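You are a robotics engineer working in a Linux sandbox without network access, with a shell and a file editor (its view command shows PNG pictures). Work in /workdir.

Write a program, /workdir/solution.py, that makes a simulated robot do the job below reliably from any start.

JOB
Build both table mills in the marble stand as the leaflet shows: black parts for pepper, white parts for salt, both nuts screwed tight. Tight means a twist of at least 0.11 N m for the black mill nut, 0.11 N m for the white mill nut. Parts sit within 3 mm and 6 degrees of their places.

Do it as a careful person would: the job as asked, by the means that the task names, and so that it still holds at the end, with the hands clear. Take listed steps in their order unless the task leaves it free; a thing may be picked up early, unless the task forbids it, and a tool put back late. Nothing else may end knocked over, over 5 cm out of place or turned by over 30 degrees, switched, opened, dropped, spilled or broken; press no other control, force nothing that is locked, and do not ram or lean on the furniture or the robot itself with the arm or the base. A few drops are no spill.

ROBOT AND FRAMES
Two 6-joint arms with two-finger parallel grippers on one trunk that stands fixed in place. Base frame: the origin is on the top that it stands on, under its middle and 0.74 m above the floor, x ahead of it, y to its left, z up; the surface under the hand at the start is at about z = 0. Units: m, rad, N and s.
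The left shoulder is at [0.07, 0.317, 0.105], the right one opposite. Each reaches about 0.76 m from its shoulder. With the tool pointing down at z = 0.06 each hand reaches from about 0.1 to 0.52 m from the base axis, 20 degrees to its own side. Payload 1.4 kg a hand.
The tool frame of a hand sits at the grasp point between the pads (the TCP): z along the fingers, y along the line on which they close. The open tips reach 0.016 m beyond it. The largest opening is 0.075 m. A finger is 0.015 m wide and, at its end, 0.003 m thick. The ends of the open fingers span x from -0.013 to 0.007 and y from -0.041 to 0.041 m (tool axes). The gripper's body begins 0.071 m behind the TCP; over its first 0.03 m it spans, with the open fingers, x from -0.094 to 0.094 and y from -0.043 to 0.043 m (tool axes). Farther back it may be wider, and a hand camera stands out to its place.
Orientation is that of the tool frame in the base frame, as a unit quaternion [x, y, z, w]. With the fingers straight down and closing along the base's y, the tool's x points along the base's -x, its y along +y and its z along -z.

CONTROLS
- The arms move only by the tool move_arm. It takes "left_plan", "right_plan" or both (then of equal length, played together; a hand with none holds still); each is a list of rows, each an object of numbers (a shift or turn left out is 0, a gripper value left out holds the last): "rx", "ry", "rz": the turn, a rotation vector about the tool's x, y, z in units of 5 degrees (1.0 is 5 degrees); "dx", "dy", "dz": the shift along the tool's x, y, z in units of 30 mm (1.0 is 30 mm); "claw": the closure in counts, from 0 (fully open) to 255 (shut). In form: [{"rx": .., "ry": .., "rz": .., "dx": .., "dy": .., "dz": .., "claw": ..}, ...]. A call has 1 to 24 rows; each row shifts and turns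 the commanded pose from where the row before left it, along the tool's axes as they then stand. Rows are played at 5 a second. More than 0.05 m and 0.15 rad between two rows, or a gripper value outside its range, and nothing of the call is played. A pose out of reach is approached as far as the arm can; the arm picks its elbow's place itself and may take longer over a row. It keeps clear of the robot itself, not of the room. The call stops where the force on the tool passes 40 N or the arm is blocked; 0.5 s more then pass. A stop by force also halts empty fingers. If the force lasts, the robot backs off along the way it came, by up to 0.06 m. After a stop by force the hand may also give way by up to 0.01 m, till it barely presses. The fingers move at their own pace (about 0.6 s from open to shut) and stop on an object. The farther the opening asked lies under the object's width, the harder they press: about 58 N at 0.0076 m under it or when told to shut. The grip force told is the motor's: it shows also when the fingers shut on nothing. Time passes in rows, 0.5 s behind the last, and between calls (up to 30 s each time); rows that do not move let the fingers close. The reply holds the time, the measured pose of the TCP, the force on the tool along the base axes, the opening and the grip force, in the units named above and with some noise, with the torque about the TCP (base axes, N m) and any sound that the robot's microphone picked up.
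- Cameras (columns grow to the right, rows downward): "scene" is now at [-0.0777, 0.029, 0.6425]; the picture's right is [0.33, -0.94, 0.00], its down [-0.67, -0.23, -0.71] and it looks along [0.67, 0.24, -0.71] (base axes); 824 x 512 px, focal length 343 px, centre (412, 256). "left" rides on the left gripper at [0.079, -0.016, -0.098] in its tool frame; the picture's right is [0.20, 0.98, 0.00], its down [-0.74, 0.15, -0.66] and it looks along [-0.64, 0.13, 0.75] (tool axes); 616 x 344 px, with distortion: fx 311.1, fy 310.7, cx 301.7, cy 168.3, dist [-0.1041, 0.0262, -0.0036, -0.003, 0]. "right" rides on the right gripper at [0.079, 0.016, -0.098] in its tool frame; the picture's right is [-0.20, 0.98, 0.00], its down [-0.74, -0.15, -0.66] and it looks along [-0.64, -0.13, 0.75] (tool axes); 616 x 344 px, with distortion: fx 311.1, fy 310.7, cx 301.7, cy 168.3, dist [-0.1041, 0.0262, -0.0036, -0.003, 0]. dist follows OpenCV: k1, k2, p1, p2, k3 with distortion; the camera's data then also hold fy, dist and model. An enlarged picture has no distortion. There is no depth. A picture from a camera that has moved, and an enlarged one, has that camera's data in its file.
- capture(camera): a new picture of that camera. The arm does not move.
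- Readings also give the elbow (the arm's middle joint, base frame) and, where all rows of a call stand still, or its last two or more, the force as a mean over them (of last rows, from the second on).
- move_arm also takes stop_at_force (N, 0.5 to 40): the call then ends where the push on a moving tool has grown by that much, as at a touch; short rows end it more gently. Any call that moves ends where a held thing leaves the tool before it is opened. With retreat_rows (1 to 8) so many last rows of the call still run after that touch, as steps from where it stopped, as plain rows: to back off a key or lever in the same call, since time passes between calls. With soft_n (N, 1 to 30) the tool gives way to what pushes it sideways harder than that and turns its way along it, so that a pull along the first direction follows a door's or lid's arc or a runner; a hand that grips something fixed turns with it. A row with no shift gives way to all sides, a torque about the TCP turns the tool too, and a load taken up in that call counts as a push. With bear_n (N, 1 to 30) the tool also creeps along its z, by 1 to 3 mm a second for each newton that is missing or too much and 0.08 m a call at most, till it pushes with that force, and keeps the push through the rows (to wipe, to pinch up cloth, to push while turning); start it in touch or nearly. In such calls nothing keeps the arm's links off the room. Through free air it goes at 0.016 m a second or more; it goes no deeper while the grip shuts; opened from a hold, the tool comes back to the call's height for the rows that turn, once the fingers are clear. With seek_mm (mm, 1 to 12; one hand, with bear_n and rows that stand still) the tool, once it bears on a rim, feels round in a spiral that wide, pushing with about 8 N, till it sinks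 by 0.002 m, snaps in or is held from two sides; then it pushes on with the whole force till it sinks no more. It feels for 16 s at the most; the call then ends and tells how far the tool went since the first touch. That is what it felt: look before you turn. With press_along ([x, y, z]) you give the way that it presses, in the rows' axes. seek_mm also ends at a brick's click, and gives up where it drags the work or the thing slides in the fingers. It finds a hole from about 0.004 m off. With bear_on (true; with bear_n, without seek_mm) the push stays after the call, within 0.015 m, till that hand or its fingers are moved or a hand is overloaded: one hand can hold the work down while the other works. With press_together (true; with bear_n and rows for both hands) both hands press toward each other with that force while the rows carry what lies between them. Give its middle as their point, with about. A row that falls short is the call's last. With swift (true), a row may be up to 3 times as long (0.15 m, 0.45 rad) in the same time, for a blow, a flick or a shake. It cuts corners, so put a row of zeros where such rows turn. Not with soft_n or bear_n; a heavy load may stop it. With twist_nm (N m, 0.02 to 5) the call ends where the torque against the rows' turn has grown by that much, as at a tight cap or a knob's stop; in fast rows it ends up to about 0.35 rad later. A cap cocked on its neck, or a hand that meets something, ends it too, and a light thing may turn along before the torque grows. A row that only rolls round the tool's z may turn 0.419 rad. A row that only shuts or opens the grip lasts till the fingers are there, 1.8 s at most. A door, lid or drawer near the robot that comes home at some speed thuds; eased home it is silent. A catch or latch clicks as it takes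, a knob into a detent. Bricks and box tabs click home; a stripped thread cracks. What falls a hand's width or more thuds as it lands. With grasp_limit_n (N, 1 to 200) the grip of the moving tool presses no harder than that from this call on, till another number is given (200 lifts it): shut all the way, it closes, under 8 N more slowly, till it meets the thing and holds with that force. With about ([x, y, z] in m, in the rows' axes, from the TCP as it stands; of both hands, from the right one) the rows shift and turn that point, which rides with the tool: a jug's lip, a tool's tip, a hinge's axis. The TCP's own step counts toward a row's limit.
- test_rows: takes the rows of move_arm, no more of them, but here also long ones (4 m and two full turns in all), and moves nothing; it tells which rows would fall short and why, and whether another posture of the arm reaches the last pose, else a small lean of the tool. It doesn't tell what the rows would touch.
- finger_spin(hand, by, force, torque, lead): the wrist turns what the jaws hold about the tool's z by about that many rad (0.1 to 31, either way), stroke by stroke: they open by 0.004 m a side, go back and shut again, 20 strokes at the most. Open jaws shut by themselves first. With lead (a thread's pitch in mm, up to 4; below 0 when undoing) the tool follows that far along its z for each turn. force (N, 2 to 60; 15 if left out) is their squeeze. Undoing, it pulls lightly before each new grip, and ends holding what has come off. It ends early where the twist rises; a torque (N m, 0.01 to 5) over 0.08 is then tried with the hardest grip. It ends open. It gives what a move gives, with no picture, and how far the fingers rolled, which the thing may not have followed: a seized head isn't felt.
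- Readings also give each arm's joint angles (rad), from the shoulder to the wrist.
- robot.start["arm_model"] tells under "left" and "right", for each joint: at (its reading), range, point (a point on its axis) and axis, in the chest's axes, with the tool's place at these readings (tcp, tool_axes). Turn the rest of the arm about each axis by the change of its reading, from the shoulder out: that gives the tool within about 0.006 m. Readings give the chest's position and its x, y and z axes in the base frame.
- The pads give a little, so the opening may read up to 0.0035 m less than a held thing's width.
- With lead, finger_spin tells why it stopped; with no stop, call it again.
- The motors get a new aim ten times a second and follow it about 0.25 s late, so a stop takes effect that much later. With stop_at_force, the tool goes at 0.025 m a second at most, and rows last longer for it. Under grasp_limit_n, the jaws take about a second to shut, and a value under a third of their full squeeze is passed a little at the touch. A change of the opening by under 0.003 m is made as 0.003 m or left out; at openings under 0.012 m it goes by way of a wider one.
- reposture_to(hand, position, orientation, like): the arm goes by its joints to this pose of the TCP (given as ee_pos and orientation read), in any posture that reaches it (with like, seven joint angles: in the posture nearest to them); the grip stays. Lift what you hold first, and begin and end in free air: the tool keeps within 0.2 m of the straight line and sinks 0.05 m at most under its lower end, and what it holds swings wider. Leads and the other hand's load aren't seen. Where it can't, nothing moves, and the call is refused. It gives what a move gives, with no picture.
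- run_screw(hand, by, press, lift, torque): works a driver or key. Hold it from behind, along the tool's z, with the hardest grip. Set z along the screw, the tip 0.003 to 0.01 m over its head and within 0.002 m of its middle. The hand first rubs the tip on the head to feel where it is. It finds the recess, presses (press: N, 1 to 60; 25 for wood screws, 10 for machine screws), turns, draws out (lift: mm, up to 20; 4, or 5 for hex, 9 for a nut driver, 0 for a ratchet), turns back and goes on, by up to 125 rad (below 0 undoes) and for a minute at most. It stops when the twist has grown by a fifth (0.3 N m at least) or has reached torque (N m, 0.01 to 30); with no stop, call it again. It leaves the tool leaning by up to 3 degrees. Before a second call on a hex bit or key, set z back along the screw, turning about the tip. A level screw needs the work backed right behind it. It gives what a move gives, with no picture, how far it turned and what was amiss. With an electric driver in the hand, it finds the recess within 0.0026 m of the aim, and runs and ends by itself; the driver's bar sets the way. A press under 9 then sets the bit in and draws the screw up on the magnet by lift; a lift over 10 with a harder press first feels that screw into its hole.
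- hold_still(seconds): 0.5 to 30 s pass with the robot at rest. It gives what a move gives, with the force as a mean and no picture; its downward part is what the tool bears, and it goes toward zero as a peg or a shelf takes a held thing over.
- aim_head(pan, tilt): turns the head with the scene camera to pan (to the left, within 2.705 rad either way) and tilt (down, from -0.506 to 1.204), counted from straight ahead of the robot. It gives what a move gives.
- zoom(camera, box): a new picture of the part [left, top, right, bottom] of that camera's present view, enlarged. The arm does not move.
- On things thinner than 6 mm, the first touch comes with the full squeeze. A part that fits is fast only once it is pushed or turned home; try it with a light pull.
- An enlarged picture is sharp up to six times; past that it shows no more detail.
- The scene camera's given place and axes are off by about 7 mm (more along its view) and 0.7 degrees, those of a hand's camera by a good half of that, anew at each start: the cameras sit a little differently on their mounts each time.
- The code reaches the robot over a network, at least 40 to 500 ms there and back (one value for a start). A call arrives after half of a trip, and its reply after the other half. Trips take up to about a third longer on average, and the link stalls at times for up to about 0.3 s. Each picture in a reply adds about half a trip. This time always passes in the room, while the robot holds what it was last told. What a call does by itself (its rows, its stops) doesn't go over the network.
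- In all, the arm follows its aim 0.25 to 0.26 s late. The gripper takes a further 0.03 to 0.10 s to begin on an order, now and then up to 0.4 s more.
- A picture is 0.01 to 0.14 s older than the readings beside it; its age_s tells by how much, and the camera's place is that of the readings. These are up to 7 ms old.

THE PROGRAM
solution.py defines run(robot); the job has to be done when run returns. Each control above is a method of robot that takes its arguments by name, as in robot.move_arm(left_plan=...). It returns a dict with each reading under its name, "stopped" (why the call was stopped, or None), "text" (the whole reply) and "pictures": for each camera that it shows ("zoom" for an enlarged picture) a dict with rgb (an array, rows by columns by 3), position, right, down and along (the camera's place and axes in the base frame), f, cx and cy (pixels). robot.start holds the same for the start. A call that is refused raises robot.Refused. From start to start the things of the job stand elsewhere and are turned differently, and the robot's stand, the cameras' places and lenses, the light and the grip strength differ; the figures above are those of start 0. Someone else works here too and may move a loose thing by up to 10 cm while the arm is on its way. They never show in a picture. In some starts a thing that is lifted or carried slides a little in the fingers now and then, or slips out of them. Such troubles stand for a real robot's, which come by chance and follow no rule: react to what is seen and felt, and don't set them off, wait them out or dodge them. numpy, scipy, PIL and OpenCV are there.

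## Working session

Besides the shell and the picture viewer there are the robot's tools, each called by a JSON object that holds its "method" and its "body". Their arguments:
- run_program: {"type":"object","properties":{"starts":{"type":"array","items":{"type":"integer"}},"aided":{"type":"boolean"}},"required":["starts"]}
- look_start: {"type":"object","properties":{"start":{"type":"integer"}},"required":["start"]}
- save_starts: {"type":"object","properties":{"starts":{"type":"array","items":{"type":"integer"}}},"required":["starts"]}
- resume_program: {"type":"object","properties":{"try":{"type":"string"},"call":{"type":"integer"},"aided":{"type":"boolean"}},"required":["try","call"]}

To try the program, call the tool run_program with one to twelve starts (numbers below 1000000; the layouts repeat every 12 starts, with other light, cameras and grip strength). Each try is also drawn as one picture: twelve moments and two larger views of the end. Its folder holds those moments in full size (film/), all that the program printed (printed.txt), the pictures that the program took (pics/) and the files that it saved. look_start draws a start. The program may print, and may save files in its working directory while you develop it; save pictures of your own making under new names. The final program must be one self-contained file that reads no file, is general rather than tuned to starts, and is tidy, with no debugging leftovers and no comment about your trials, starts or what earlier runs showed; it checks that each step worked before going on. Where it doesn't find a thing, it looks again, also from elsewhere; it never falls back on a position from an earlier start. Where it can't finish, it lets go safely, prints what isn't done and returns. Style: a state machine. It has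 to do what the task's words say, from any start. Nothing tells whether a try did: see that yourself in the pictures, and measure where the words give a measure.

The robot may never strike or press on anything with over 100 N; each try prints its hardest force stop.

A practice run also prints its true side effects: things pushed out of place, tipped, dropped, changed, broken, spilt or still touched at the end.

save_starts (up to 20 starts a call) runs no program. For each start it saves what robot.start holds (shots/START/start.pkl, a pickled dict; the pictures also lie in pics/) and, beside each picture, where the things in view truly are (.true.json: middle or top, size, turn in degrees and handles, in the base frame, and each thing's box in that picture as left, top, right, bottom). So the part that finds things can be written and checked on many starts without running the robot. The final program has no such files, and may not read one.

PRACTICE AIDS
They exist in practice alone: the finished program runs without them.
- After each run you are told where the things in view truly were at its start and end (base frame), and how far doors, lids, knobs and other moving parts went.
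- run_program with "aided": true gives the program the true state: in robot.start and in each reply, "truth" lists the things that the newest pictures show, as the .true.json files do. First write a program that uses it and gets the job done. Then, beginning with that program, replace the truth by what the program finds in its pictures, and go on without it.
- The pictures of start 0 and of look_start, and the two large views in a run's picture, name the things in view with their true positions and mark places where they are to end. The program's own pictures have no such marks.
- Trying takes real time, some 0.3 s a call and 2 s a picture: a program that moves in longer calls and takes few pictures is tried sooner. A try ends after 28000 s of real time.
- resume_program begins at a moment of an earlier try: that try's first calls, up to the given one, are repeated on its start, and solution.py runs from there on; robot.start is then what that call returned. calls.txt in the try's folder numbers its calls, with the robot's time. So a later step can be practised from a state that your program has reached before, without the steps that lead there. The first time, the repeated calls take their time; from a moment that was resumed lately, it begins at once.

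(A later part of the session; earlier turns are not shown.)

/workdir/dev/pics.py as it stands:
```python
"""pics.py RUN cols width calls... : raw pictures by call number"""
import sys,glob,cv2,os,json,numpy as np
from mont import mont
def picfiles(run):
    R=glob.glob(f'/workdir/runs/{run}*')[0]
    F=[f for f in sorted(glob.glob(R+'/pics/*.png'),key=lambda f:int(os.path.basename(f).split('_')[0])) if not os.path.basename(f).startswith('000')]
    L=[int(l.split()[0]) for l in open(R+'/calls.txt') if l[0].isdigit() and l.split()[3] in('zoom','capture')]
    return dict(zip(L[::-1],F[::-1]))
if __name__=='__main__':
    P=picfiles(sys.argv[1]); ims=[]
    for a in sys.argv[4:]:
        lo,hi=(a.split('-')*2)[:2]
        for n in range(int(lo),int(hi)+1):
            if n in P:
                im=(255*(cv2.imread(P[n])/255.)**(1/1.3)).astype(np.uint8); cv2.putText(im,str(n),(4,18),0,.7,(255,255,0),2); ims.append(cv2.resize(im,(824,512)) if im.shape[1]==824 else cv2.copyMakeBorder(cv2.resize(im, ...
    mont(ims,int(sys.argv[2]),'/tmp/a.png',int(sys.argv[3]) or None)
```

View /workdir/runs/046_start114/film.png

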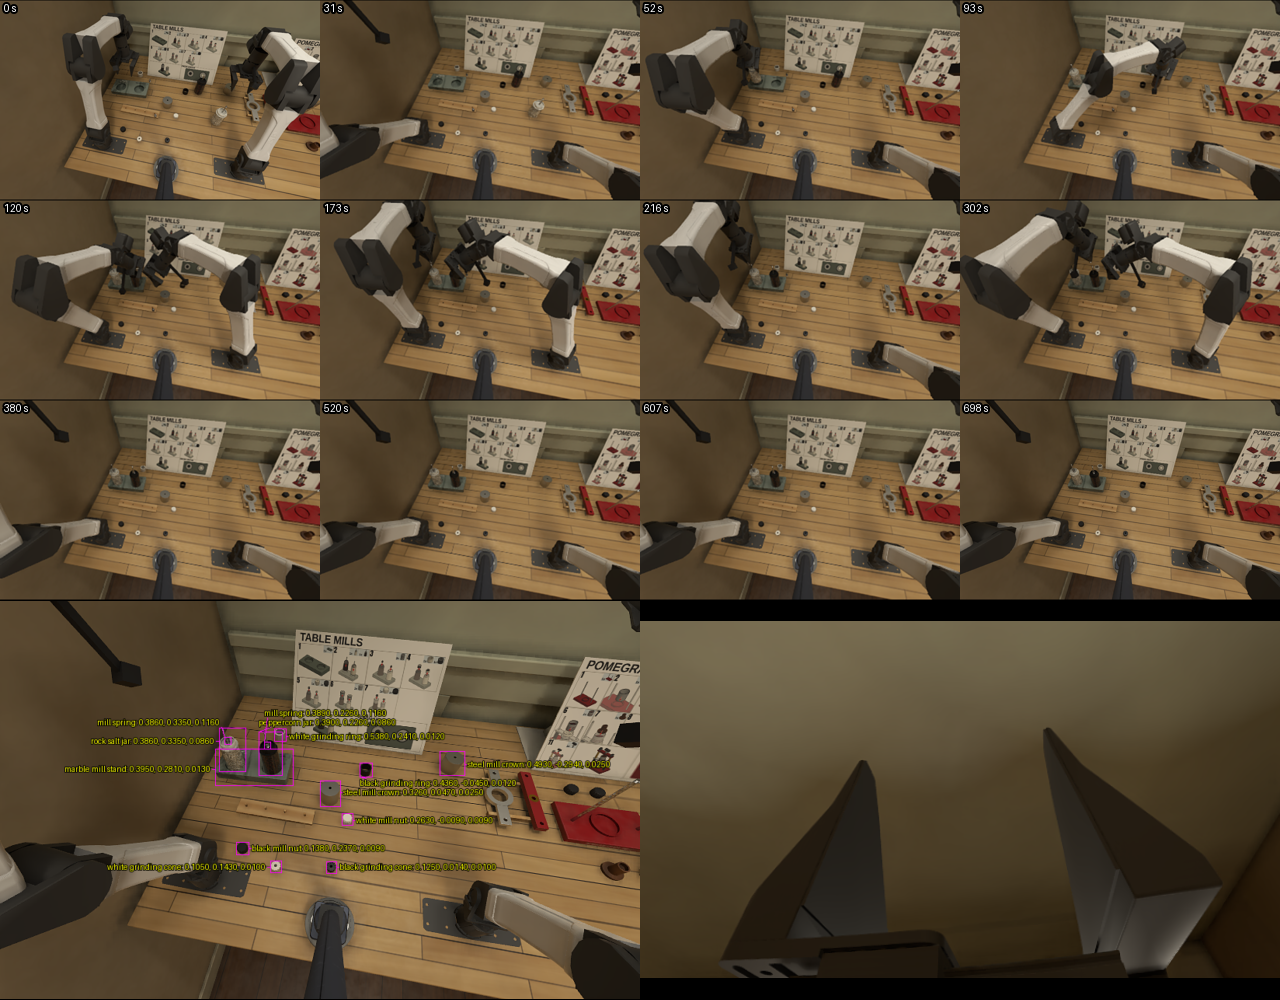

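```bash
cd /workdir/dev; cat p4_world.py p6_plan.py
```

```text
# ---------------------------------------------------------------------------------- the world

COLOURS = ("black", "white")
STEPS = ("jar", "spring", "ring", "cone", "crown", "nut")       # the leaflet's order
STEEL = ("spring", "crown")                                     # these fit either mill


class Thing:
    """A part of a mill; its pose has its origin in the middle of the part's underside."""

    def __init__(self, kind, colour, pose, score=1.0):
        self.kind, self.colour, self.pose, self.score = kind, "steel" if kind in STEEL else colour, pose, score
        self.shape, self.tries = SHAPES[kind], 0
        self.rough = False      # whether it was only seen from afar by a hand's camera that had no bearings
        self.shunned = []       # the tool's axes in the grasps that were tried on it
        self.sightings = {}     # by arm: its pose in that arm's readings
        self.opening = min(2 * self.shape.radius + 0.02, WIDEST)

    def __str__(self):
        return f"{self.colour} {self.kind}"

    @property
    def label(self):
        return self.kind, self.colour

    @property
    def middle(self):
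        return self.pose.on_axis(self.shape.height / 2)

    def middle_for(self, arm):
        """Its middle in this arm's readings, as far as that is known."""
        return self.sightings.get(arm, self.pose).on_axis(self.shape.height / 2)

    @property
    def upright(self):
        return self.pose.axis[2] > 0.7

    @property
    def lying(self):
        return abs(self.pose.axis[2]) <= 0.7

    @property
    def rest_height(self):
        """How high its middle is over what it rests on."""
        return self.shape.radius if self.lying else self.shape.height / 2

    def rest_at(self, middle):
        """Squares its pose to standing or lying, with its middle here."""
        axis = unit(self.pose.axis * (vec(1, 1, 0) if self.lying else UP))
        axis = axis * (-1 if self.shape.reversible and axis[2] < 0 else 1)
        self.pose = Pose.along(middle - axis * self.shape.height / 2, axis)

    def hidden(self, screens, eye):
        others = [(shape, pose) for shape, pose in screens if pose is not self.pose]
        return any_hides(others, self.pose.point(self.shape.corners[::4]), eye).mean() > 0.3

    def among(self, things):
        return any(self.kind == other.kind and norm(self.middle - other.middle) < 0.02 + self.shape.radius
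                   for other in things)


class Mill:
    """One mill as far as it is built."""

    def __init__(self, colour):
        self.colour, self.well = colour, None
        self.checked, self.tight = True, False  # whether its last part was seen to sit right; whether its nut is tight
        self.parts, self.shapes = [], []        # with each part, the shape of all up to it

    def __str__(self):
        return "pepper mill" if self.colour == "black" else "salt mill"

    @property
    def shape(self):
        return self.shapes[-1]

    def add(self, kind):
        self.shapes.append(self.shape.topped(SHAPES[kind], SEATS[kind]) if self.parts else SHAPES[kind])
        self.parts.append(kind)
        self.checked = False

    def remove(self):
        del self.parts[-1], self.shapes[-1]
        self.checked = True

    def needs(self):
        """The (kind, colour) of the parts that are still to come, in their order."""
        return [(kind, "steel" if kind in STEEL else self.colour) for kind in STEPS[len(self.parts):]]


class World:
    """What is known of the table, as (shape, pose) pairs and Things."""

    FEET = [(Block.slab(72, 200, 12), Pose((0.06, y, 0))) for y in (-0.3, 0.3)] + [(drum(54, 30), Pose((0.01, 0, 0)))]
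    TURRETS = [(drum(42, 140), Pose((0.065, y, 0))) for y in (-0.3, 0.3)]
    MAST = (drum(38, 700), ORIGIN)
    # The robot keeps its hands out of these, which lie over its arms' plates.
    KEEP_OUT = [(Balls(np.linspace(-0.072, 0.072, 9)[:, None] * vec(0, 1, 0), np.full(9, 0.039)),
                 Pose((0.06, y, 0.041)))
                for y in (-0.3, 0.3)]

    def __init__(self):
        self.room, self.clutter, self.loose = [], [], []
        self.stand = self.board = None
        self.mills = [Mill(colour) for colour in COLOURS]

    def fixtures(self, without=()):
        solids = self.FEET + self.room + [(STAND, self.stand)] * bool(self.stand and STAND not in without)
        return solids + [(mill.shape, Pose(mill.well)) for mill in self.mills if mill.parts and mill not in without]

    def furniture(self):
        """What stands fixed and may hide things."""
        return self.TURRETS + self.fixtures()

    def pegs(self):
        return [(PEG, self.board * Pose(peg)) for peg in PEGS] if self.board else []

    def solids(self, without=()):
        """What a hand has to keep clear of."""
        solids = self.fixtures(without) + self.clutter + self.pegs() + self.KEEP_OUT + [self.MAST]
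        solids += [(BOARD, self.board)] * bool(self.board and BOARD not in without)
        return solids + [(thing.shape, thing.pose) for thing in self.loose if thing not in without]

    def landmarks(self):
        """The solids whose edges are known."""
        solids = self.furniture() + [(PLATES, ORIGIN)] + [(BOARD, self.board)] * bool(self.board)
        solids = [(shape, pose) for shape, pose in solids if (shape.lines if isinstance(shape, Block) else shape.rims)]
        return solids[::-1] + [(thing.shape, thing.pose) for thing in self.loose if not thing.rough]

    def replace(self, old, new):
        """Notes a part that a hand has seen or put down, as resting squarely on what is under it."""
        new.rest_at(at_height(new.middle, self.floor(new.middle) + new.rest_height))
        new.tries, new.shunned, new.sightings = (old.tries, old.shunned, {}) if old else (0, [], {})
        self.loose = [thing for thing in self.loose if thing is not old] + [new]

    def slabs(self):
        return [(shape, pose) for shape, pose in ((STAND, self.stand), (BOARD, self.board)) if pose]

    def floor(self, point):
        """The height of what a part would stand on here."""
        under = [shape.height for shape, pose in self.slabs() if shape.gap(pose, at_height(point, 0.004)) < 0]
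        return max(under, default=0.0)

    @staticmethod
    def within_reach(points):
        x, y = points[..., 0], points[..., 1]
        return (np.hypot(x - 0.06, np.abs(y) - 0.3) < 0.68) & (x > -0.03) & (np.hypot(x, y) > 0.085)

    def wanted(self):
        """The (kind, colour) of each part that is not built in yet."""
        return [part for mill in self.mills for part in mill.needs()]


def less(wanted, things):
    """What remains of a list of (kind, colour) when these things are taken from it."""
    rest = list(wanted)
    for thing in things:
        if thing.label in rest:
            rest.remove(thing.label)
    return rest


def clearance(solids, centres, radii, most=0.04):
    """The least gap between any of the balls and any solid, up to `most`; balls lie along the last axis."""
    points = centres.reshape(-1, 3)
    radii = np.broadcast_to(radii, centres.shape[:-1]).ravel()
    gaps = np.full(len(points), most)
    for shape, pose in solids:
        corners = pose.point(shape.corners)
        low, high = corners.min(axis=0) - most, corners.max(axis=0) + most
        near = np.arange(len(points))
        for k in (2, 1, 0):
            near = near[(points[near, k] + radii[near] > low[k]) & (points[near, k] - radii[near] < high[k])]
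        if len(near):
            gaps[near] = np.minimum(gaps[near], shape.gap(pose, points[near]) - radii[near])
    return gaps.reshape(centres.shape[:-1]).min(axis=-1)


# ---------------------------------------------------------------------------------- planning

PARK = vec(0.0, -0.5, 1.1, 0.97, 0.0, 0.0)      # out of the head camera's sight of the table
TURNS = np.arange(-np.pi, np.pi, np.pi / 18)


def filling(shape):
    """Small balls (x, y, z, radius) just under a part's skin."""
    return np.array([(*point, 3) for r, low, high in shape.drums
                     for z in np.linspace(low + 3, high - 3, int((high - low) / 25) + 2)
                     for point in circle(0, 0, z, r - 3)[:40:5 if r > 7 else 40]]) * MM


class Planner:
    """Judges an arm's postures against solids, and finds ways among them."""

    MARGIN = 0.012

    def __init__(self, arm, solids, opening, chance):
        self.arm, self.chain, self.solids, self.chance = arm, arm.chain, solids, chance
        self.carried = self.chain.hand_balls(opening)
        self.carried[:, 3] += np.minimum(0.06 * norm(self.carried[:, :3] - TIPS), 0.01)
        if arm.load:
            load = filling(arm.load.shape)
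            self.carried = np.vstack([self.carried, np.c_[arm.grip.point(load[:, :3]), load[:, 3]]])

    def room(self, q):
        """For each posture, the least gap to a solid or to the arm itself, and the lowest point's height."""
        centres, radii = self.chain.balls(q, self.carried)
        hand, shoulder = slice(len(self.carried) + 2), centres[..., -1:, :]
        off, upper_arm = centres[..., hand, :] - shoulder, unit(centres[..., -2:-1, :] - shoulder)
        along = np.clip(np.sum(off * upper_arm, axis=-1), 0, Chain.UPPER)
        own = np.minimum(norm(off) - 0.045, norm(off - along[..., None] * upper_arm) - 0.03) - radii[hand]
        gaps = np.minimum(clearance(self.solids, centres[..., :-2, :], radii[:-2]), own.min(axis=-1))
        return gaps, (centres[..., 2] - radii).min(axis=-1)

    def judge(self, p, R, floor=0.0):
        """Takes rows of tool poses. Gives their postures and, by row, the least slack and room."""
        q, slack = self.chain.solve(p, np.broadcast_to(R, p.shape + (3,)))
        slack = slack.min(axis=1)
        room = np.full(len(p), -1.0)
        if (slack > 0.04).any():
            gaps, lowest = self.room(q[slack > 0.04])
            room[slack > 0.04] = np.where(lowest.min(axis=1) > floor - 0.004, gaps.min(axis=1), -1.0)
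        return q, slack, room

    @staticmethod
    def discomfort(slack, room):
        tight = np.maximum(vec(0.03, 0.012, 0.002) - room[:, None], 0) @ vec(12, 70, 300)
        return tight + 3 * np.maximum(0.25 - slack, 0)

    def hiding(self, postures, points, eye):
        """For each posture, the share of these points that the arm hides from the eye."""
        centres, radii = self.chain.balls(postures, self.carried)
        return np.array([Balls.cover(row, radii, points, eye).mean() for row in centres])

    def near(self, q):
        """Postures above and behind this one."""
        p, R = self.chain.links(q)[:2]
        shifts = np.array([way * length for way in (UP, -R[:, 2]) for length in (0.03, 0.07, 0.12)])
        moved, slack = self.chain.solve(p + shifts, np.broadcast_to(R, (len(shifts), 3, 3)))
        raised = [q + vec(0, -back, fold, 0, 0, 0) for back in (0.2, 0.45, 0.8) for fold in (0.0, 0.6 * back)]
        return list(moved[slack > 0]) + raised + [vec(q[0], -0.3, 1.3, 1.2, 0, 0)]

    def passable(self, a, b, ends, margin):
        """Whether the even move from a to b keeps the margin; near the `ends` of the way, less will do."""
        count = int(max(norm(self.chain.links(a)[0] - self.chain.links(b)[0]) / 0.01, np.abs(b - a).max() / 0.03)) + 2
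        q = np.linspace(a, b, count)
        p, out = self.chain.links(q)[0], self.chain.outreach(q)
        needed = np.min([gap - 0.002 + 0.25 * norm(p - place) for place, gap in ends], axis=0)
        steady = out.min() > min(0.04, self.chain.outreach(self.arm.posture) - 0.002)
        return steady and np.all(np.minimum(*self.room(q)) > np.minimum(needed, margin))

    def route(self, goal):
        """The shortest free way from the arm's posture to this one, over a growing set of stops."""
        stops = [self.arm.posture, goal]
        ends = [(self.chain.links(q)[0], min(gaps[0] for gaps in self.room(q[None]))) for q in stops]
        stops += [np.clip(q, Chain.LOW + 0.05, Chain.HIGH - 0.05) for end in stops for q in self.near(end)]
        for margin in self.MARGIN * vec(1.5, 1.0, 0.7, 0.4):
            q = np.array(stops)
            q = q[(np.minimum(*self.room(q)) > margin / 2) | (np.arange(len(q)) < 2)]
            p = self.chain.links(q)[0]
            lengths, free = cdist(p, p) + 0.1 * cdist(q, q) + 0.03, set()
            while (before := shortest_path(lengths, indices=1, return_predecessors=True)[1])[0] >= 0:
                way = [0]
                while way[-1] != 1:
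                    way.append(before[way[-1]])
                for i, j in zip(way, way[1:]):
                    if (i, j) not in free and not self.passable(q[i], q[j], ends, margin):
                        lengths[i, j] = lengths[j, i] = 0.0
                        break
                    free.add((i, j))
                else:
                    return q[way]
            more = q[self.chance.integers(len(q), size=16)] + self.chance.normal(0, 0.25, (16, 6))
            stops += list(np.clip(more, Chain.LOW + 0.05, Chain.HIGH - 0.05))
        raise Trouble(f"there is no free way for the {self.arm.name} arm")

    def vantage(self, points, screens, lookalikes, leans, partner, shunned):
        """A posture from which the hand's camera sees these points well, or None.

        It is out of line with the places of `lookalikes`. It looks across, and keeps clear of, the sight of an eye at
        `partner`, and stays away from the `shunned` places.
        """
        camera = self.arm.camera
        yaw, lean, distance = grid(TURNS + self.chance.uniform(0, 0.17), leans, (0.21, 0.25, 0.3, 0.36, 0.44))
        R = pointing(yaw, lean)
        sight = R @ camera.sight
        eyes = points.mean(axis=0) - distance[:, None] * sight
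        q, slack, room = self.judge((eyes - R @ camera.place)[:, None], R[:, None], floor=0.03)
        good = (room > 0.02) & (slack > 0.1)
        if not good.any():
            return None
        q, slack, room, sight, eyes, distance = (array[good] for array in (q[:, 0], slack, room, sight, eyes, distance))
        across = unit((points.mean(axis=0) - partner) * vec(1, 1, 0))
        cost = 4 * np.mean([any_hides(screens, eyes, point) for point in points], axis=0)
        cost += 3 * self.hiding(q, points, partner) + 2 * (sight @ across) ** 2
        cost += 2.5 * distance + 10 * (0.04 - room) + np.maximum(0.3 - slack, 0)
        cost += sum(2 * np.exp(-(wrap(bearing(place - eyes) - bearing(sight)) / 0.08) ** 2) for place in lookalikes)
        cost += sum(2 * np.exp(-(norm(eyes - eye) / 0.08) ** 2) for eye in shunned)
        return q[np.argmin(cost)]


class Crew:
    """The arms and the head camera, with what they know of the table."""

    def __init__(self, robot):
        self.link = Link(robot)
        self.left, self.right = self.arms = Arm(self.link, "left", 1), Arm(self.link, "right", -1)
        self.world, self.head, self.chance = World(), None, np.random.default_rng(0)

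    def planner(self, arm, opening=None, without=()):
        other = self.right if arm is self.left else self.left
        solids = self.world.solids(without) + [other.body()]
        return Planner(arm, solids, arm.opening if opening is None else opening, self.chance)

    def travel(self, arm, posture):
        arm.sweep(self.planner(arm).route(posture))
        goal = Pose(*arm.chain.links(posture)[:2])
        if norm(arm.pose.p - goal.p) > 0.03:
            raise Trouble(f"the {arm.name} arm did not get to where it was sent")
        arm.check_load()

    def park(self, arm):
        if np.abs(arm.posture - PARK).max() > 0.15:
            self.travel(arm, PARK)

    def wake(self):
        """Parks both arms, by a way that only draws them up and in, and trues all cameras."""
        for arm in self.arms:
            start = arm.posture
            raised = start - vec(0, 0.5, 0, 0, 0, 0)
            arm.sweep([start, raised, np.r_[PARK[0], raised[1:]]])
            arm.camera.true_up()
            arm.sweep([arm.posture, PARK])
            arm.camera.true_up()
        self.head = HeadCamera(self.link)
```

```bash
cd /workdir/dev; grep -n "def fresh" -A32 dbg.py; cat rs.sh; cat stub.py; cat t58.py | head -40
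```

```text
196:def fresh(robot,n,stand,counts):
197-    """a new Job in the middle of a try: stand=(x,y,yaw deg), counts = parts in (black, white)"""
198-    NC[0]=n; job=Job(robot); w=job.world
199-    w.stand=Pose((stand[0],stand[1],0),rot(UP*np.radians(stand[2])))
200-    for m,well,c in zip(w.mills,WELLS,counts):
201-        m.well=w.stand.point(well)
202-        for k in STEPS[:c]: m.add(k)
203-        m.checked=True
204-    for a in job.crew.arms: a.open(WIDEST); a.camera.true_up()
205-    job.crew.head=HeadCamera(job.crew.link); job.scout.lost_at=vec(*OPT.get('lost',(.15,.39)),0)
206-    job.crew.wake=lambda: job.crew.__dict__.pop('wake')
207-    job.run()
#!/bin/sh
# rs.sh RUN N [extra OPT] : writes a resume stub
cat > /workdir/solution.py <<F
import sys; sys.path.insert(0,'/workdir/dev')
import mill, dbg, traceback
dbg.OPT.update(pkl=True,snap=True,cap=$2+${4:-700},$3)
def run(robot):
    try: dbg.resume(robot,'$1',$2)
    except Exception as e: dbg.print(traceback.format_exc()); print(repr(e))
    finally: dbg.print(dbg.now(),'END')
F
import sys; sys.path.insert(0,'/workdir/dev')
import mill, dbg, traceback
dbg.OPT.update(pkl=True,snap=True,cap=2200)
def run(robot):
    try: mill.run(robot)
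    except Exception as e: dbg.print(traceback.format_exc()); print(repr(e))
    finally: dbg.print(dbg.now(),'END')
"""offers for parts lying against the left plate; readings off by dx"""
import pickle,numpy as np,mill,time,sys
from mill import *
np.set_printoptions(precision=3,suppress=True,linewidth=170)
j=pickle.load(open(f'/workdir/runs/044_start107/snap/{sys.argv[1]}.pkl','rb')); w=j.world
old=[t for t in w.loose if t.kind=='ring'][0]; w.loose.remove(old); w.clutter=[]; arm=j.crew.left
w.loose=[t for t in w.loose if norm(t.middle-(.1,.25,0))>.12]
for kind in sys.argv[2].split(','):
  S=SHAPES[kind]
  for dx in (0,-.006):
    out=[]
    for y in (.21,.24,.27,.3,.33,.36,.39):
        t=Thing(kind,'white',Pose.along(vec(.094+S.radius,y-S.height/2,S.radius),vec(0,1,0))); w.loose.append(t)
        t.sightings[arm]=t.pose.shifted(vec(dx,0,.003))
        best=lambda G,o: max([round(float(Planner(arm,World.KEEP_OUT,g.opening,None).room(arm.chain.solve(np.array([g.goal().p+(g.stroke if g.stroke is not None else 0)*s for s in (0,.25,.5)]),np.broadcast_to(g.goal().R,(3,3,3)))[0])[0].min()*1000)) for c,g in G],default=-99)
        G=[o for h in holds_on(t) for cr in (0,1) for o in j.picker.grasps(arm,t,w.mills[1],h,bool(cr))]; P=j.picker.push_offs(arm,t)
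        out.append(f'{y}: g{len(G)}/{best(G,0)} p{len(P)}/{best(P,0)}'); w.loose.remove(t)
    print(kind,dx,' | '.join(out),flush=True)
```

```bash
cd /workdir/dev; cat p7_scout.py; sed -n 1,195p dbg.py | grep -n "def \|OPT" | head -60
```

```text
# ---------------------------------------------------------------------------------- looking about

def steep(points, eye):
    return unit(eye - points)[..., 2] > 0.67


class Scout:
    """Keeps the world up to date."""

    def __init__(self, crew):
        self.crew, self.world = crew, crew.world
        self.first_tones = self.last_glance = self.blind = self.lost_at = None
        self.mistaken = []      # Things that a close look did not bear out

    def credible(self, thing):
        """Whether a sighting deserves a close look: a clear one gets two, a faint one none near a mistaken one."""
        offs = [norm(thing.middle - other.middle) for other in self.mistaken if other.kind == thing.kind]
        if thing.score > 0.62:
            return sum(off < 0.015 for off in offs) < 2
        return all(off > 0.005 + 2 * thing.shape.radius for off in offs)

    def survey(self):
        """Looks over the whole table with the head camera."""
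        world, head = self.world, self.crew.head
        top = TopView(head, 3)
        arms = [arm.body(0.85) for arm in self.crew.arms]
        world.room = world.room or find_room(top)
        find_stand(top, world, arms)
        survey = Survey(head, top, world, arms, 0.01, self.credible)
        world.board = find_board(top, head, survey.hidden) or world.board
        screens = survey.screens + [(thing.shape, thing.pose) for thing in world.loose if thing.kind == "jar"]
        wanted = less(world.wanted(), [arm.load for arm in self.crew.arms if arm.load])
        kept = [thing for thing in world.loose if thing.label in wanted and thing.hidden(screens, top.eye)]
        found = survey.run(less(wanted, kept))
        for thing in world.loose:
            if thing not in kept and thing.label in less(wanted, found + kept) and survey.shows(thing):
                kept.append(thing)
        survey.known = kept
        if self.first_tones is None:
            self.first_tones = top.tones()
        elif less(wanted, found + kept):
            survey.run_on_changes(less(wanted, kept), self.first_tones)
        same = {new: old for new in found for old in world.loose if old.tries and norm(new.middle - old.middle) < 0.012}
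        world.loose = [same.get(thing, thing) for thing in found] + [thing for thing in kept if not thing.among(found)]
        world.clutter = survey.clutter(kept)
        cells = np.stack(grid(np.arange(0, 0.7, 0.015), np.arange(-0.5, 0.8, 0.015), [0.008]), axis=1)
        bare = clearance(world.furniture() + [world.MAST], cells[:, None], 0.0) > 0.004
        cells = cells[bare & world.within_reach(cells)]
        odd = clearance(world.clutter, cells[:, None], 0.0) < 0
        odd &= top.sample(np.float32(survey.other_job), top.project(cells)) < 0.5
        self.blind = cells[odd | ~survey.covers(cells)]
        self.last_glance = self.glance()

    def glance(self):
        arms = [arm.body(1.2) for arm in self.crew.arms]
        return TopView(self.crew.head, 1), arms, list(self.world.loose)

    def unchanged(self):
        """Whether a glance shows the table as it was, but for what the arms did since."""
        (before, arms_before, things), (now, arms, _) = self.last_glance, self.glance()
        taken = [(thing.shape, thing.pose) for thing in things if thing not in self.world.loose]
        mills = [(drum(36, 165), Pose(mill.well)) for mill in self.world.mills]
        expected = now.shadow(arms_before + arms + taken + mills + self.world.room, 14)
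        changed = opened(np.abs(now.foreign - before.foreign) > 0.5, disc(3)) & ~expected
        self.last_glance = now, arms, list(self.world.loose)
        return not changed.any()

    def outlook(self, arm, worth):
        """The posture from which a hand's camera looks steeply down on the most of the blind cells, and their worth."""
        planner = self.crew.planner(arm, WIDEST)
        q = self.crew.chance.uniform((-1.9, -0.8, 0.7, 0.5, -1.1, -1.95), (1.9, 1.1, 2.2, 1.45, 1.1, 1.95), (6000, 6))
        p, R = arm.chain.links(q)[:2]
        eyes = p + R @ arm.camera.place
        fit = ((R @ arm.camera.sight)[:, 2] < -0.7) & (eyes[:, 2] > 0.2) & (eyes[:, 2] < 0.45)
        fit[fit] = (np.minimum(*planner.room(q[fit])) > 0.03) & (arm.chain.outreach(q[fit]) > 0.065)
        q, p, R, eyes = q[fit], p[fit], R[fit], eyes[fit]
        framed = arm.camera.frames((self.blind - p[:, None]) @ R) & steep(self.blind, eyes[:, None])
        views = []
        for i in np.argsort(-(framed @ worth))[:30]:
            hidden = any_hides(self.world.furniture(), self.blind[framed[i]], eyes[i])
            views.append((worth[framed[i]] @ ~hidden, q[i], arm))
        return max(views, key=lambda view: view[0])

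    def search(self):
        """Looks with a hand's camera at what is unseen so far, first where a part was lost; tells whether it did."""
        crew, world = self.crew, self.world
        if not len(self.blind):
            return False
        worth = np.exp(-(norm(self.blind - world.stand.p) / 0.45) ** 2)
        worth += 10 * np.exp(-(norm((self.blind - self.lost_at)[:, :2]) / 0.12) ** 2) if self.lost_at is not None else 0
        gain, posture, arm = max((self.outlook(arm, worth) for arm in crew.arms), key=lambda view: view[0])
        if gain < 0.8:
            return False
        arm.open(WIDEST)
        crew.travel(arm, posture)
        screens = crew.left.screens(arm.camera) + crew.right.screens(arm.camera)
        camera = arm.camera.with_bearings(world.landmarks(), screens)
        top, rough = TopView(camera, 2), camera.error is ORIGIN
        screens = [(shape, camera.error.inverse() * pose) for shape, pose in screens]
        survey = Survey(camera, top, world, screens, 0.06 if rough else 0.025, self.credible)
        survey.known = world.loose
        for thing in survey.run(less(world.wanted(), world.loose)):
            thing.rough = rough
            world.loose.append(thing)
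            world.clutter = [(shape, pose) for shape, pose in world.clutter if shape.gap(pose, thing.middle) > 0.005]
        looked_at = arm.camera.frames(arm.pose.local(self.blind)) & (crew.chance.random(len(self.blind)) < 0.5)
        self.blind = self.blind[~(steep(self.blind, top.eye) & (survey.covers(self.blind) | looked_at))]
        return True
7:def print(*a,**k): builtins.print(*a,**k,file=LOGF,flush=True)
9:REF=[]; T={}; LINK=[None]; NC=[0]; PIC=[0]; OPT=dict(overlay=True,pkl=False,verbose=True)
11:def kc(o):
16:def call(self,control,**a):
18:    if NC[0]>OPT.get('cap',1e9): raise RuntimeError('cap')
26:    if control=='move_arm' and r.get('stopped') and OPT['verbose']:
31:def now(): return f"[{NC[0]} t{LINK[0].readings.get('time',0):.0f} cpu{time.process_time():.0f}]" if LINK[0] else '[]'
32:def draw(view,fits,txt):
33:    if not OPT['overlay']: return
41:    if OPT['pkl']: pickle.dump(dict(rgb=view.rgb.astype(np.uint8),eye=view.eye,axes=view.axes,f=view.f,centre=view.centre,truth=T.get('last'),poses=[f and (f.guess.p,f.guess.R,f.pose.p,f.pose.R) for f in fits],txt=txt),open(f'ov/{NC[0]:04d}_{PIC[0]-1}.pkl','wb'))
42:def wrap_method(cls,name):
43:    def deco(f):
45:        def new(self,*a,**k): return f(old,self,*a,**k)
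50:    def _(old,self,st=st):
57:def true_rel(g):
72:def _(old,self,camera,expected):
76:def log(self,camera,base,part):
89:def _(old,self,resting=None):
93:    if OPT['verbose']: print('     ',NC[0],'G',p.on_axis(self.part.height/2)*1000-UP*self.part.height*500,f'{np.degrees(angle_between(p.axis,UP)):.1f}','true',self.tr,self.txt)
96:def _(old,self,arm,thing):
103:def _(old,self,arm,shape,guess,*a,**k):
105:    if OPT['verbose']: print('      look',NC[0],f'{f.score:.2f} d{f.detail().mean():.1f}',arm.pose.local(f.pose.p)*1000)
108:def _(old,self,*a):
111:    if OPT['verbose'] and (not a or not f or norm(g.p-self.grip.p)>.0015): print('      grip',NC[0],g.p*1000,'->',self.grip.p*1000,self.grip.axis,'w',self.opening,f and round(f.score,2))
113:def relyaw():
118:def _(old,self):
122:def _(old,self):
128:    if OPT.get('snap') and 'wake' not in self.__dict__: pickle.dump(self,open(f'snap/{NC[0]}.pkl','wb'))
131:def resume(robot,run,n,state='choose'):
138:def _(old,self,spot,play,passed):
141:def _(old,self,thing):
144:def _(old,self,poses):
148:        if OPT.get('why'): pickle.dump((self.name,self.opening,[(p.p,p.R) for p in poses],T['why']),open('refused.pkl','ab'))
149:    elif OPT.get('why'): pickle.dump((self.name,self.opening,[(p.p,p.R) for p in poses],None),open('refused.pkl','ab'))
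154:def _(old,self,gauge):
158:def _(old,self,*a):
162:# ---- fault injection: OPT['drop']={kind:probability}; drops the load somewhere along the carry
165:def _(old,self,postures):
167:    if t is None or RNG.random()>=OPT.get('drop',{}).get(t.kind,0) or DROPS.get(t.kind,0)>=OPT.get('most',{}).get(t.kind,2) or (OPT.get('only_to_mill') and not T.get('to_mill')): return old(self,postures)
170:    n=max(1,int(len(rows)*RNG.uniform(*OPT.get('share',(.1,1.0))))); rows=rows[:n]
177:def _(old,self,*a):
182:def _(old,self,*a):
185:def _(old,self):
192:def _(old,self):
193:    if self.grasp.thing.kind==OPT.get('until'): raise RuntimeError('until')
```

```bash
cd /workdir/dev; awk '{print $1,$2,$4}' ../runs/046_start114/calls.txt | awk '{ if($3!=p){ if(p!="") printf "%s-%s %s(%ss); ", a, l, p, t; a=$1; p=$3; t=$2}; l=$1 } END{print a,l,p}' | tail -c 3500; echo; grep -n "def find_room\|def leaflet\|def find_leaflet\|def find_wall\|^def \|^class " p5_survey.py
```

```text
test_rows(82.5s); 85-85 move_arm(87.5s); 86-87 zoom(87.7s); 88-88 test_rows(88.4s); 89-89 move_arm(90.3s); 90-90 zoom(90.4s); 91-91 move_arm(92.5s); 92-92 zoom(92.6s); 93-93 move_arm(94.0s); 94-94 zoom(94.2s); 95-96 move_arm(96.3s); 97-97 zoom(97.9s); 98-98 test_rows(98.2s); 99-100 move_arm(102.1s); 101-107 zoom(107.0s); 108-108 move_arm(110.6s); 109-111 zoom(110.7s); 112-112 move_arm(112.5s); 113-115 zoom(112.7s); 116-116 move_arm(115.7s); 117-119 zoom(115.8s); 120-122 move_arm(118.1s); 123-124 zoom(122.2s); 125-126 move_arm(127.5s); 127-127 zoom(131.5s); 128-128 move_arm(136.5s); 129-129 test_rows(136.7s); 130-130 move_arm(140.9s); 131-132 zoom(141.1s); 133-133 test_rows(142.4s); 134-134 move_arm(144.3s); 135-135 zoom(144.4s); 136-136 move_arm(146.3s); 137-137 zoom(146.4s); 138-138 move_arm(148.2s); 139-139 zoom(148.4s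); 140-140 move_arm(149.5s); 141-141 zoom(149.7s); 142-142 move_arm(151.0s); 143-143 zoom(151.2s); 144-145 move_arm(153.3s); 146-146 zoom(154.9s); 147-147 test_rows(155.3s); 148-149 move_arm(159.2s); 150-158 zoom(164.2s); 159-159 move_arm(172.2s); 160-162 zoom(172.4s); 163-163 move_arm(174.7s); 164-166 zoom(174.8s); 167-167 move_arm(176.8s); 168-170 zoom(177.0s); 171-171 move_arm(179.1s); 172-174 zoom(179.3s); 175-175 move_arm(182.5s); 176-178 zoom(182.7s); 179-179 move_arm(185.9s); 180-182 zoom(186.0s); 183-183 move_arm(189.2s); 184-186 zoom(189.3s); 187-187 move_arm(191.3s); 188-190 zoom(191.4s); 191-191 move_arm(193.4s); 192-194 zoom(193.5s); 195-195 move_arm(195.5s); 196-198 zoom(195.7s); 199-199 move_arm(197.7s); 200-202 zoom(197.9s); 203-203 move_arm(199.9s); 204-206 zoom(200.0s); 207-207 move_arm(202.3s); 208-210 zoom(202.4s); 211-211 move_arm(204.6s); 212-214 zoom(204.8s); 215-216 move_arm(208.1s); 217-237 zoom(213.1s); 238-238 test_rows(223.9s); 239-240 move_arm(225.4s); 241-246 zoom(230.4s); 247-247 move_arm(237.1s); 248-250 zoom(237.2s); 251-251 move_arm(239.3s); 252-254 zoom(239.4s); 255-255 move_arm(242.8s); 256-258 zoom(243.0s); 259-259 move_arm(246.2s); 260-262 zoom(246.3s); 263-265 move_arm(249.2s); 266-267 zoom(252.5s); 268-269 move_arm(258.0s); 270-292 zoom(261.5s); 293-293 move_arm(274.7s); 294-294 test_rows(274.9s); 295-295 move_arm(279.1s); 296-297 zoom(279.3s); 298-298 test_rows(280.6s); 299-299 move_arm(282.1s); 300-300 zoom(282.2s); 301-301 move_arm(284.2s); 302-302 zoom(284.3s); 303-303 move_arm(285.9s); 304-304 zoom(286.0s); 305-305 move_arm(287.2s); 306-306 zoom(287.3s); 307-307 move_arm(288.6s); 308-308 zoom(288.8s); 309-310 move_arm(290.8s); 311-311 zoom(292.4s); 312-312 test_rows(292.8s); 313-314 move_arm(297.5s); 315-320 zoom(302.3s); 321-321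 move_arm(311.8s); 322-324 zoom(311.9s); 325-325 move_arm(313.8s); 326-328 zoom(313.9s); 329-329 move_arm(317.1s); 330-332 zoom(317.3s); 333-333 move_arm(319.5s); 334-336 zoom(319.6s); 337-337 move_arm(321.6s); 338-340 zoom(321.8s); 341-341 move_arm(325.0s); 342-344 zoom(325.1s); 345-345 move_arm(328.6s); 346-348 zoom(328.7s); 349-351 move_arm(332.0s); 352-353 zoom(335.3s); 354-355 move_arm(340.8s); 356-356 zoom(344.3s); 357-357 move_arm(348.2s); 358-358 test_rows(348.5s); 359-359 move_arm(352.8s); 360-361 zoom(352.9s); 362-362 test_rows(353.8s); 363-367 move_arm(354.8s); 368-433 zoom(366.6s); 434-434 test_rows(407.3s); 435-435 move_arm(412.2s); 436-437 zoom(412.3s); 438-439 move_arm(415.0s); 440-461 zoom(419.2s); 462-462 test_rows(432.7s); 463-463 move_arm(437.2s); 464-465 zoom(437.3s); 466-466 test_rows(438.3s); 467-472 move_arm(439.4s); 473 907 zoom

5:class TopView(View):
95:def disc(radius):
99:def opened(mask, kernel):
103:def prism(outline, height, lines=()):
107:def find_room(top):
131:def leaflet_on(outline):
145:def find_stand(top, world, arms):
176:def find_board(top, camera, hidden):
194:def colour_of(fit, likely=()):
200:def stances(kind, lying):
209:class Spot:
257:class Filling(Spot):
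311:class Survey:
```

```bash
cd /workdir/dev; python pics.py 046_start114 3 640 356 360-361 368-369 436-437 464-465; sed -n 107,144p p5_survey.py
```

```text
def find_room(top):
    """The wall on the left, the wall ahead and the leaflets that lean before it."""
    x = np.arange(0.15, 0.6, 0.004)
    ys, slopes = np.arange(0.38, 0.84, MM), np.linspace(-0.04, 0.04, 9)
    lines = np.stack(np.broadcast_arrays(x, ys[:, None, None] + slopes[:, None] * (x - 0.35), 0.0), axis=-1)
    light = np.log(cv2.GaussianBlur(top.rgb.sum(axis=2), (0, 0), 1.5) + 10)
    inner, outer = (top.project(lines + (0, side * 0.004, 0)) for side in (-1, 1))
    seen = top.sample(np.float32(top.seen), outer)
    step = np.median((top.sample(light, inner) - top.sample(light, outer)) * seen, axis=-1)
    foot = lines[np.unravel_index(np.argmax(step), step.shape)]
    left, feet = (foot[:, 1].min(), [(foot[[0, -1]] / MM, 0.5)]) if step.max() > 0.1 else (top.LEFT, [])
    between = (top.y < left - 0.05) & (top.y > -0.4)
    walled = (top.foreign[:, between] > 0.4).mean(axis=1) > 0.9
    ahead = top.x[walled & (top.x > 0.4)].min(initial=top.FAR)
    room = [prism([(x, y) for x in (-0.4, 1.2) for y in (left, 1.4)], 1.0, feet),
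            prism([(x, y) for x in (ahead - 0.02, 1.4) for y in (-1.4, 1.4)], 1.0)]
    paper = (top.foreign > 0.4) & (top.x[:, None] < ahead) & (top.x[:, None] > 0.3) & (top.y < left)
    paper = opened(cv2.morphologyEx(paper.astype(np.uint8), cv2.MORPH_CLOSE, disc(2)), np.ones((140, 75), np.uint8))
    for outline in top.patches(paper, 0):
        if outline[:, 0].max() > ahead - 0.01:
            room.append(leaflet_on(outline))
    return room


def leaflet_on(outline):
    """A leaning leaflet whose foot is the longest straight stretch on the near side of this outline."""
    near = outline[outline[:, 0] < outline[:, 0].max() - 0.1]
    feet = [(np.round((near[:, 0] - slope * near[:, 1]) / 0.004), slope) for slope in np.linspace(-0.15, 0.15, 31)]
    rank, slope = max(feet, key=lambda foot: np.unique(foot[0], return_counts=True)[1].max())
    values, counts = np.unique(rank, return_counts=True)
    foot = values[np.argmax(counts)] * 0.004
    ys = near[np.abs(near[:, 0] - slope * near[:, 1] - foot) < 0.012, 1]
    ends = (ys.min() - (0.3 if ys.min() < -0.5 else 0.0), ys.max())
    corners = [(foot + slope * y + back, y, z) for y in ends
               for back, z in ((0, 0), (0.15, 0.265), (0.2, 0.265), (0.2, 0))]
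    return Block(np.array(corners) / MM, [(np.array(corners[::4]) / MM, 0.5)]), ORIGIN
```

View /tmp/a.png

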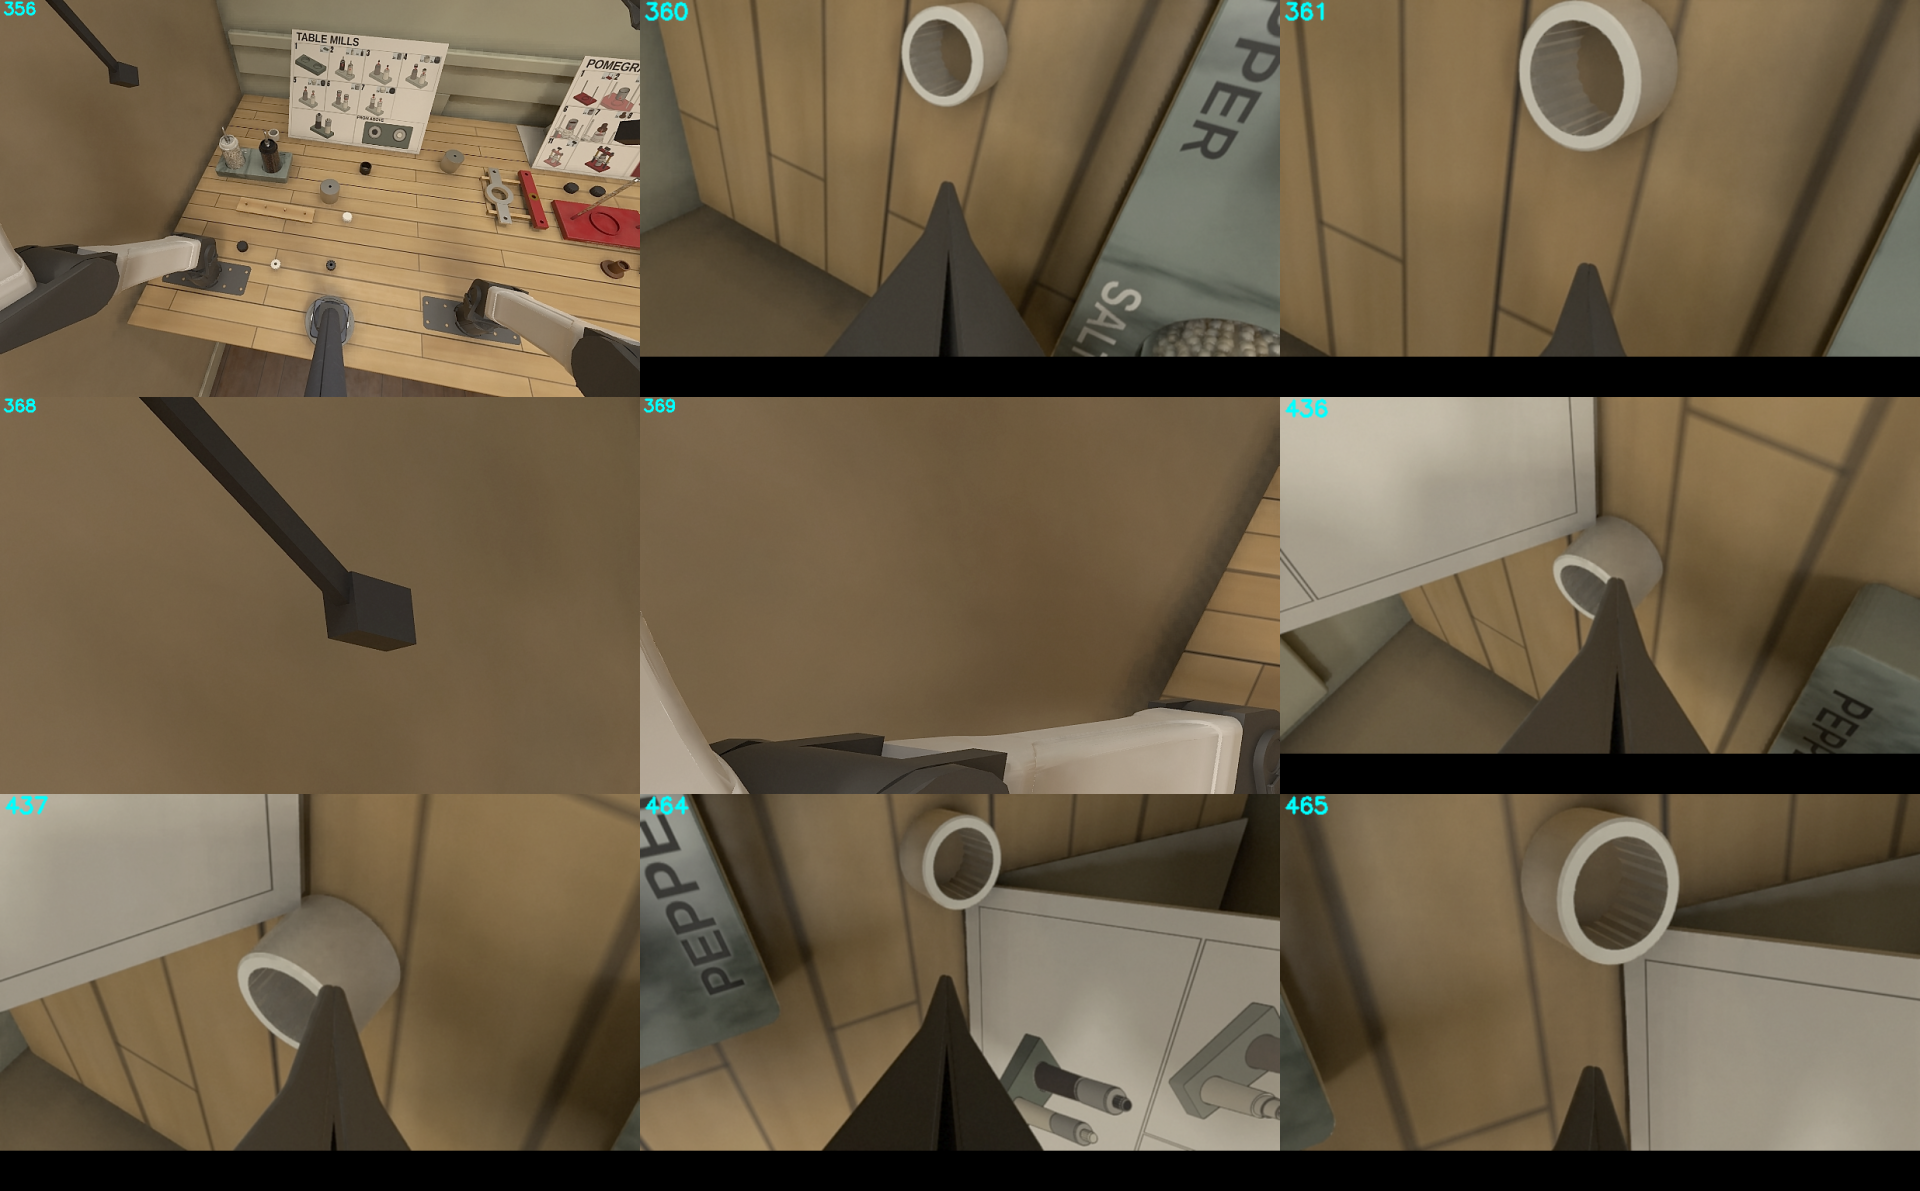

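```bash
cd /workdir/dev; awk '{print $1,$2,$4}' ../runs/046_start109/calls.txt | awk '{ if($3!=p){ if(p!="") printf "%s-%s %s; ", a, l, substr(p,1,4); a=$1; p=$3; t=$2}; l=$1 } END{print a,l,p}' | tail -c 2600
```

```text
0 zoom; 711-711 move; 712-712 zoom; 713-713 move; 714-714 zoom; 715-715 move; 716-716 zoom; 717-718 move; 719-719 zoom; 720-721 move; 722-722 zoom; 723-724 move; 725-725 zoom; 726-727 move; 728-728 zoom; 729-729 move; 730-730 zoom; 731-732 move; 733-733 zoom; 734-735 move; 736-736 zoom; 737-737 move; 738-738 zoom; 739-740 move; 741-741 zoom; 742-742 move; 743-743 zoom; 744-749 move; 750-750 zoom; 751-756 move; 757-757 zoom; 758-762 move; 763-763 zoom; 764-768 move; 769-769 zoom; 770-774 move; 775-775 zoom; 776-780 move; 781-781 zoom; 782-782 test; 783-783 move; 784-785 zoom; 786-786 test; 787-787 move; 788-788 zoom; 789-789 move; 790-790 zoom; 791-791 move; 792-792 zoom; 793-793 move; 794-794 zoom; 795-795 move; 796-796 zoom; 797-800 move; 801-813 zoom; 814-814 test; 815-815 move; 816-817 zoom; 818-818 test; 819-819 move; 820-820 zoom; 821-821 move; 822-822 zoom; 823-823 move; 824-824 zoom; 825-825 move; 826-826 zoom; 827-827 move; 828-828 zoom; 829-830 move; 831-843 zoom; 844-844 test; 845-845 move; 846-847 zoom; 848-848 test; 849-849 move; 850-850 zoom; 851-851 move; 852-852 zoom; 853-853 move; 854-854 zoom; 855-855 move; 856-856 zoom; 857-857 move; 858-858 zoom; 859-860 move; 861-873 zoom; 874-874 test; 875-875 move; 876-877 zoom; 878-878 test; 879-879 move; 880-880 zoom; 881-881 move; 882-882 zoom; 883-883 move; 884-884 zoom; 885-885 move; 886-886 zoom; 887-890 move; 891-903 zoom; 904-904 test; 905-905 move; 906-907 zoom; 908-908 test; 909-909 move; 910-910 zoom; 911-911 move; 912-912 zoom; 913-913 move; 914-914 zoom; 915-915 move; 916-916 zoom; 917-917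 move; 918-918 zoom; 919-920 move; 921-933 zoom; 934-934 move; 935-935 test; 936-937 move; 938-939 zoom; 940-940 test; 941-946 move; 947-959 zoom; 960-960 move; 961-961 test; 962-963 move; 964-965 zoom; 966-966 test; 967-967 move; 968-968 zoom; 969-969 move; 970-970 zoom; 971-971 move; 972-972 zoom; 973-973 move; 974-974 zoom; 975-975 move; 976-976 zoom; 977-981 move; 982-995 zoom; 996-996 move; 997-997 test; 998-998 move; 999-1000 zoom; 1001-1001 test; 1002-1007 move; 1008-1021 zoom; 1022-1022 move; 1023-1023 test; 1024-1024 move; 1025-1026 zoom; 1027-1027 test; 1028-1028 move; 1029-1029 zoom; 1030-1030 move; 1031-1031 zoom; 1032-1032 move; 1033-1033 zoom; 1034-1034 move; 1035-1035 zoom; 1036-1036 move; 1037-1037 zoom; 1038-1039 move; 1040-1053 zoom; 1054-1054 test; 1055-1055 move; 1056-1057 zoom; 1058-1058 test; 1059-1059 move; 1060-1060 zoom; 1061-1061 move; 1062-1062 zoom; 1063-1063 move; 1064-1064 zoom; 1065-1065 move; 1066-1066 zoom; 1067-1067 move; 1068-1068 zoom; 1069-1072 move; 1073 1327 zoom
```

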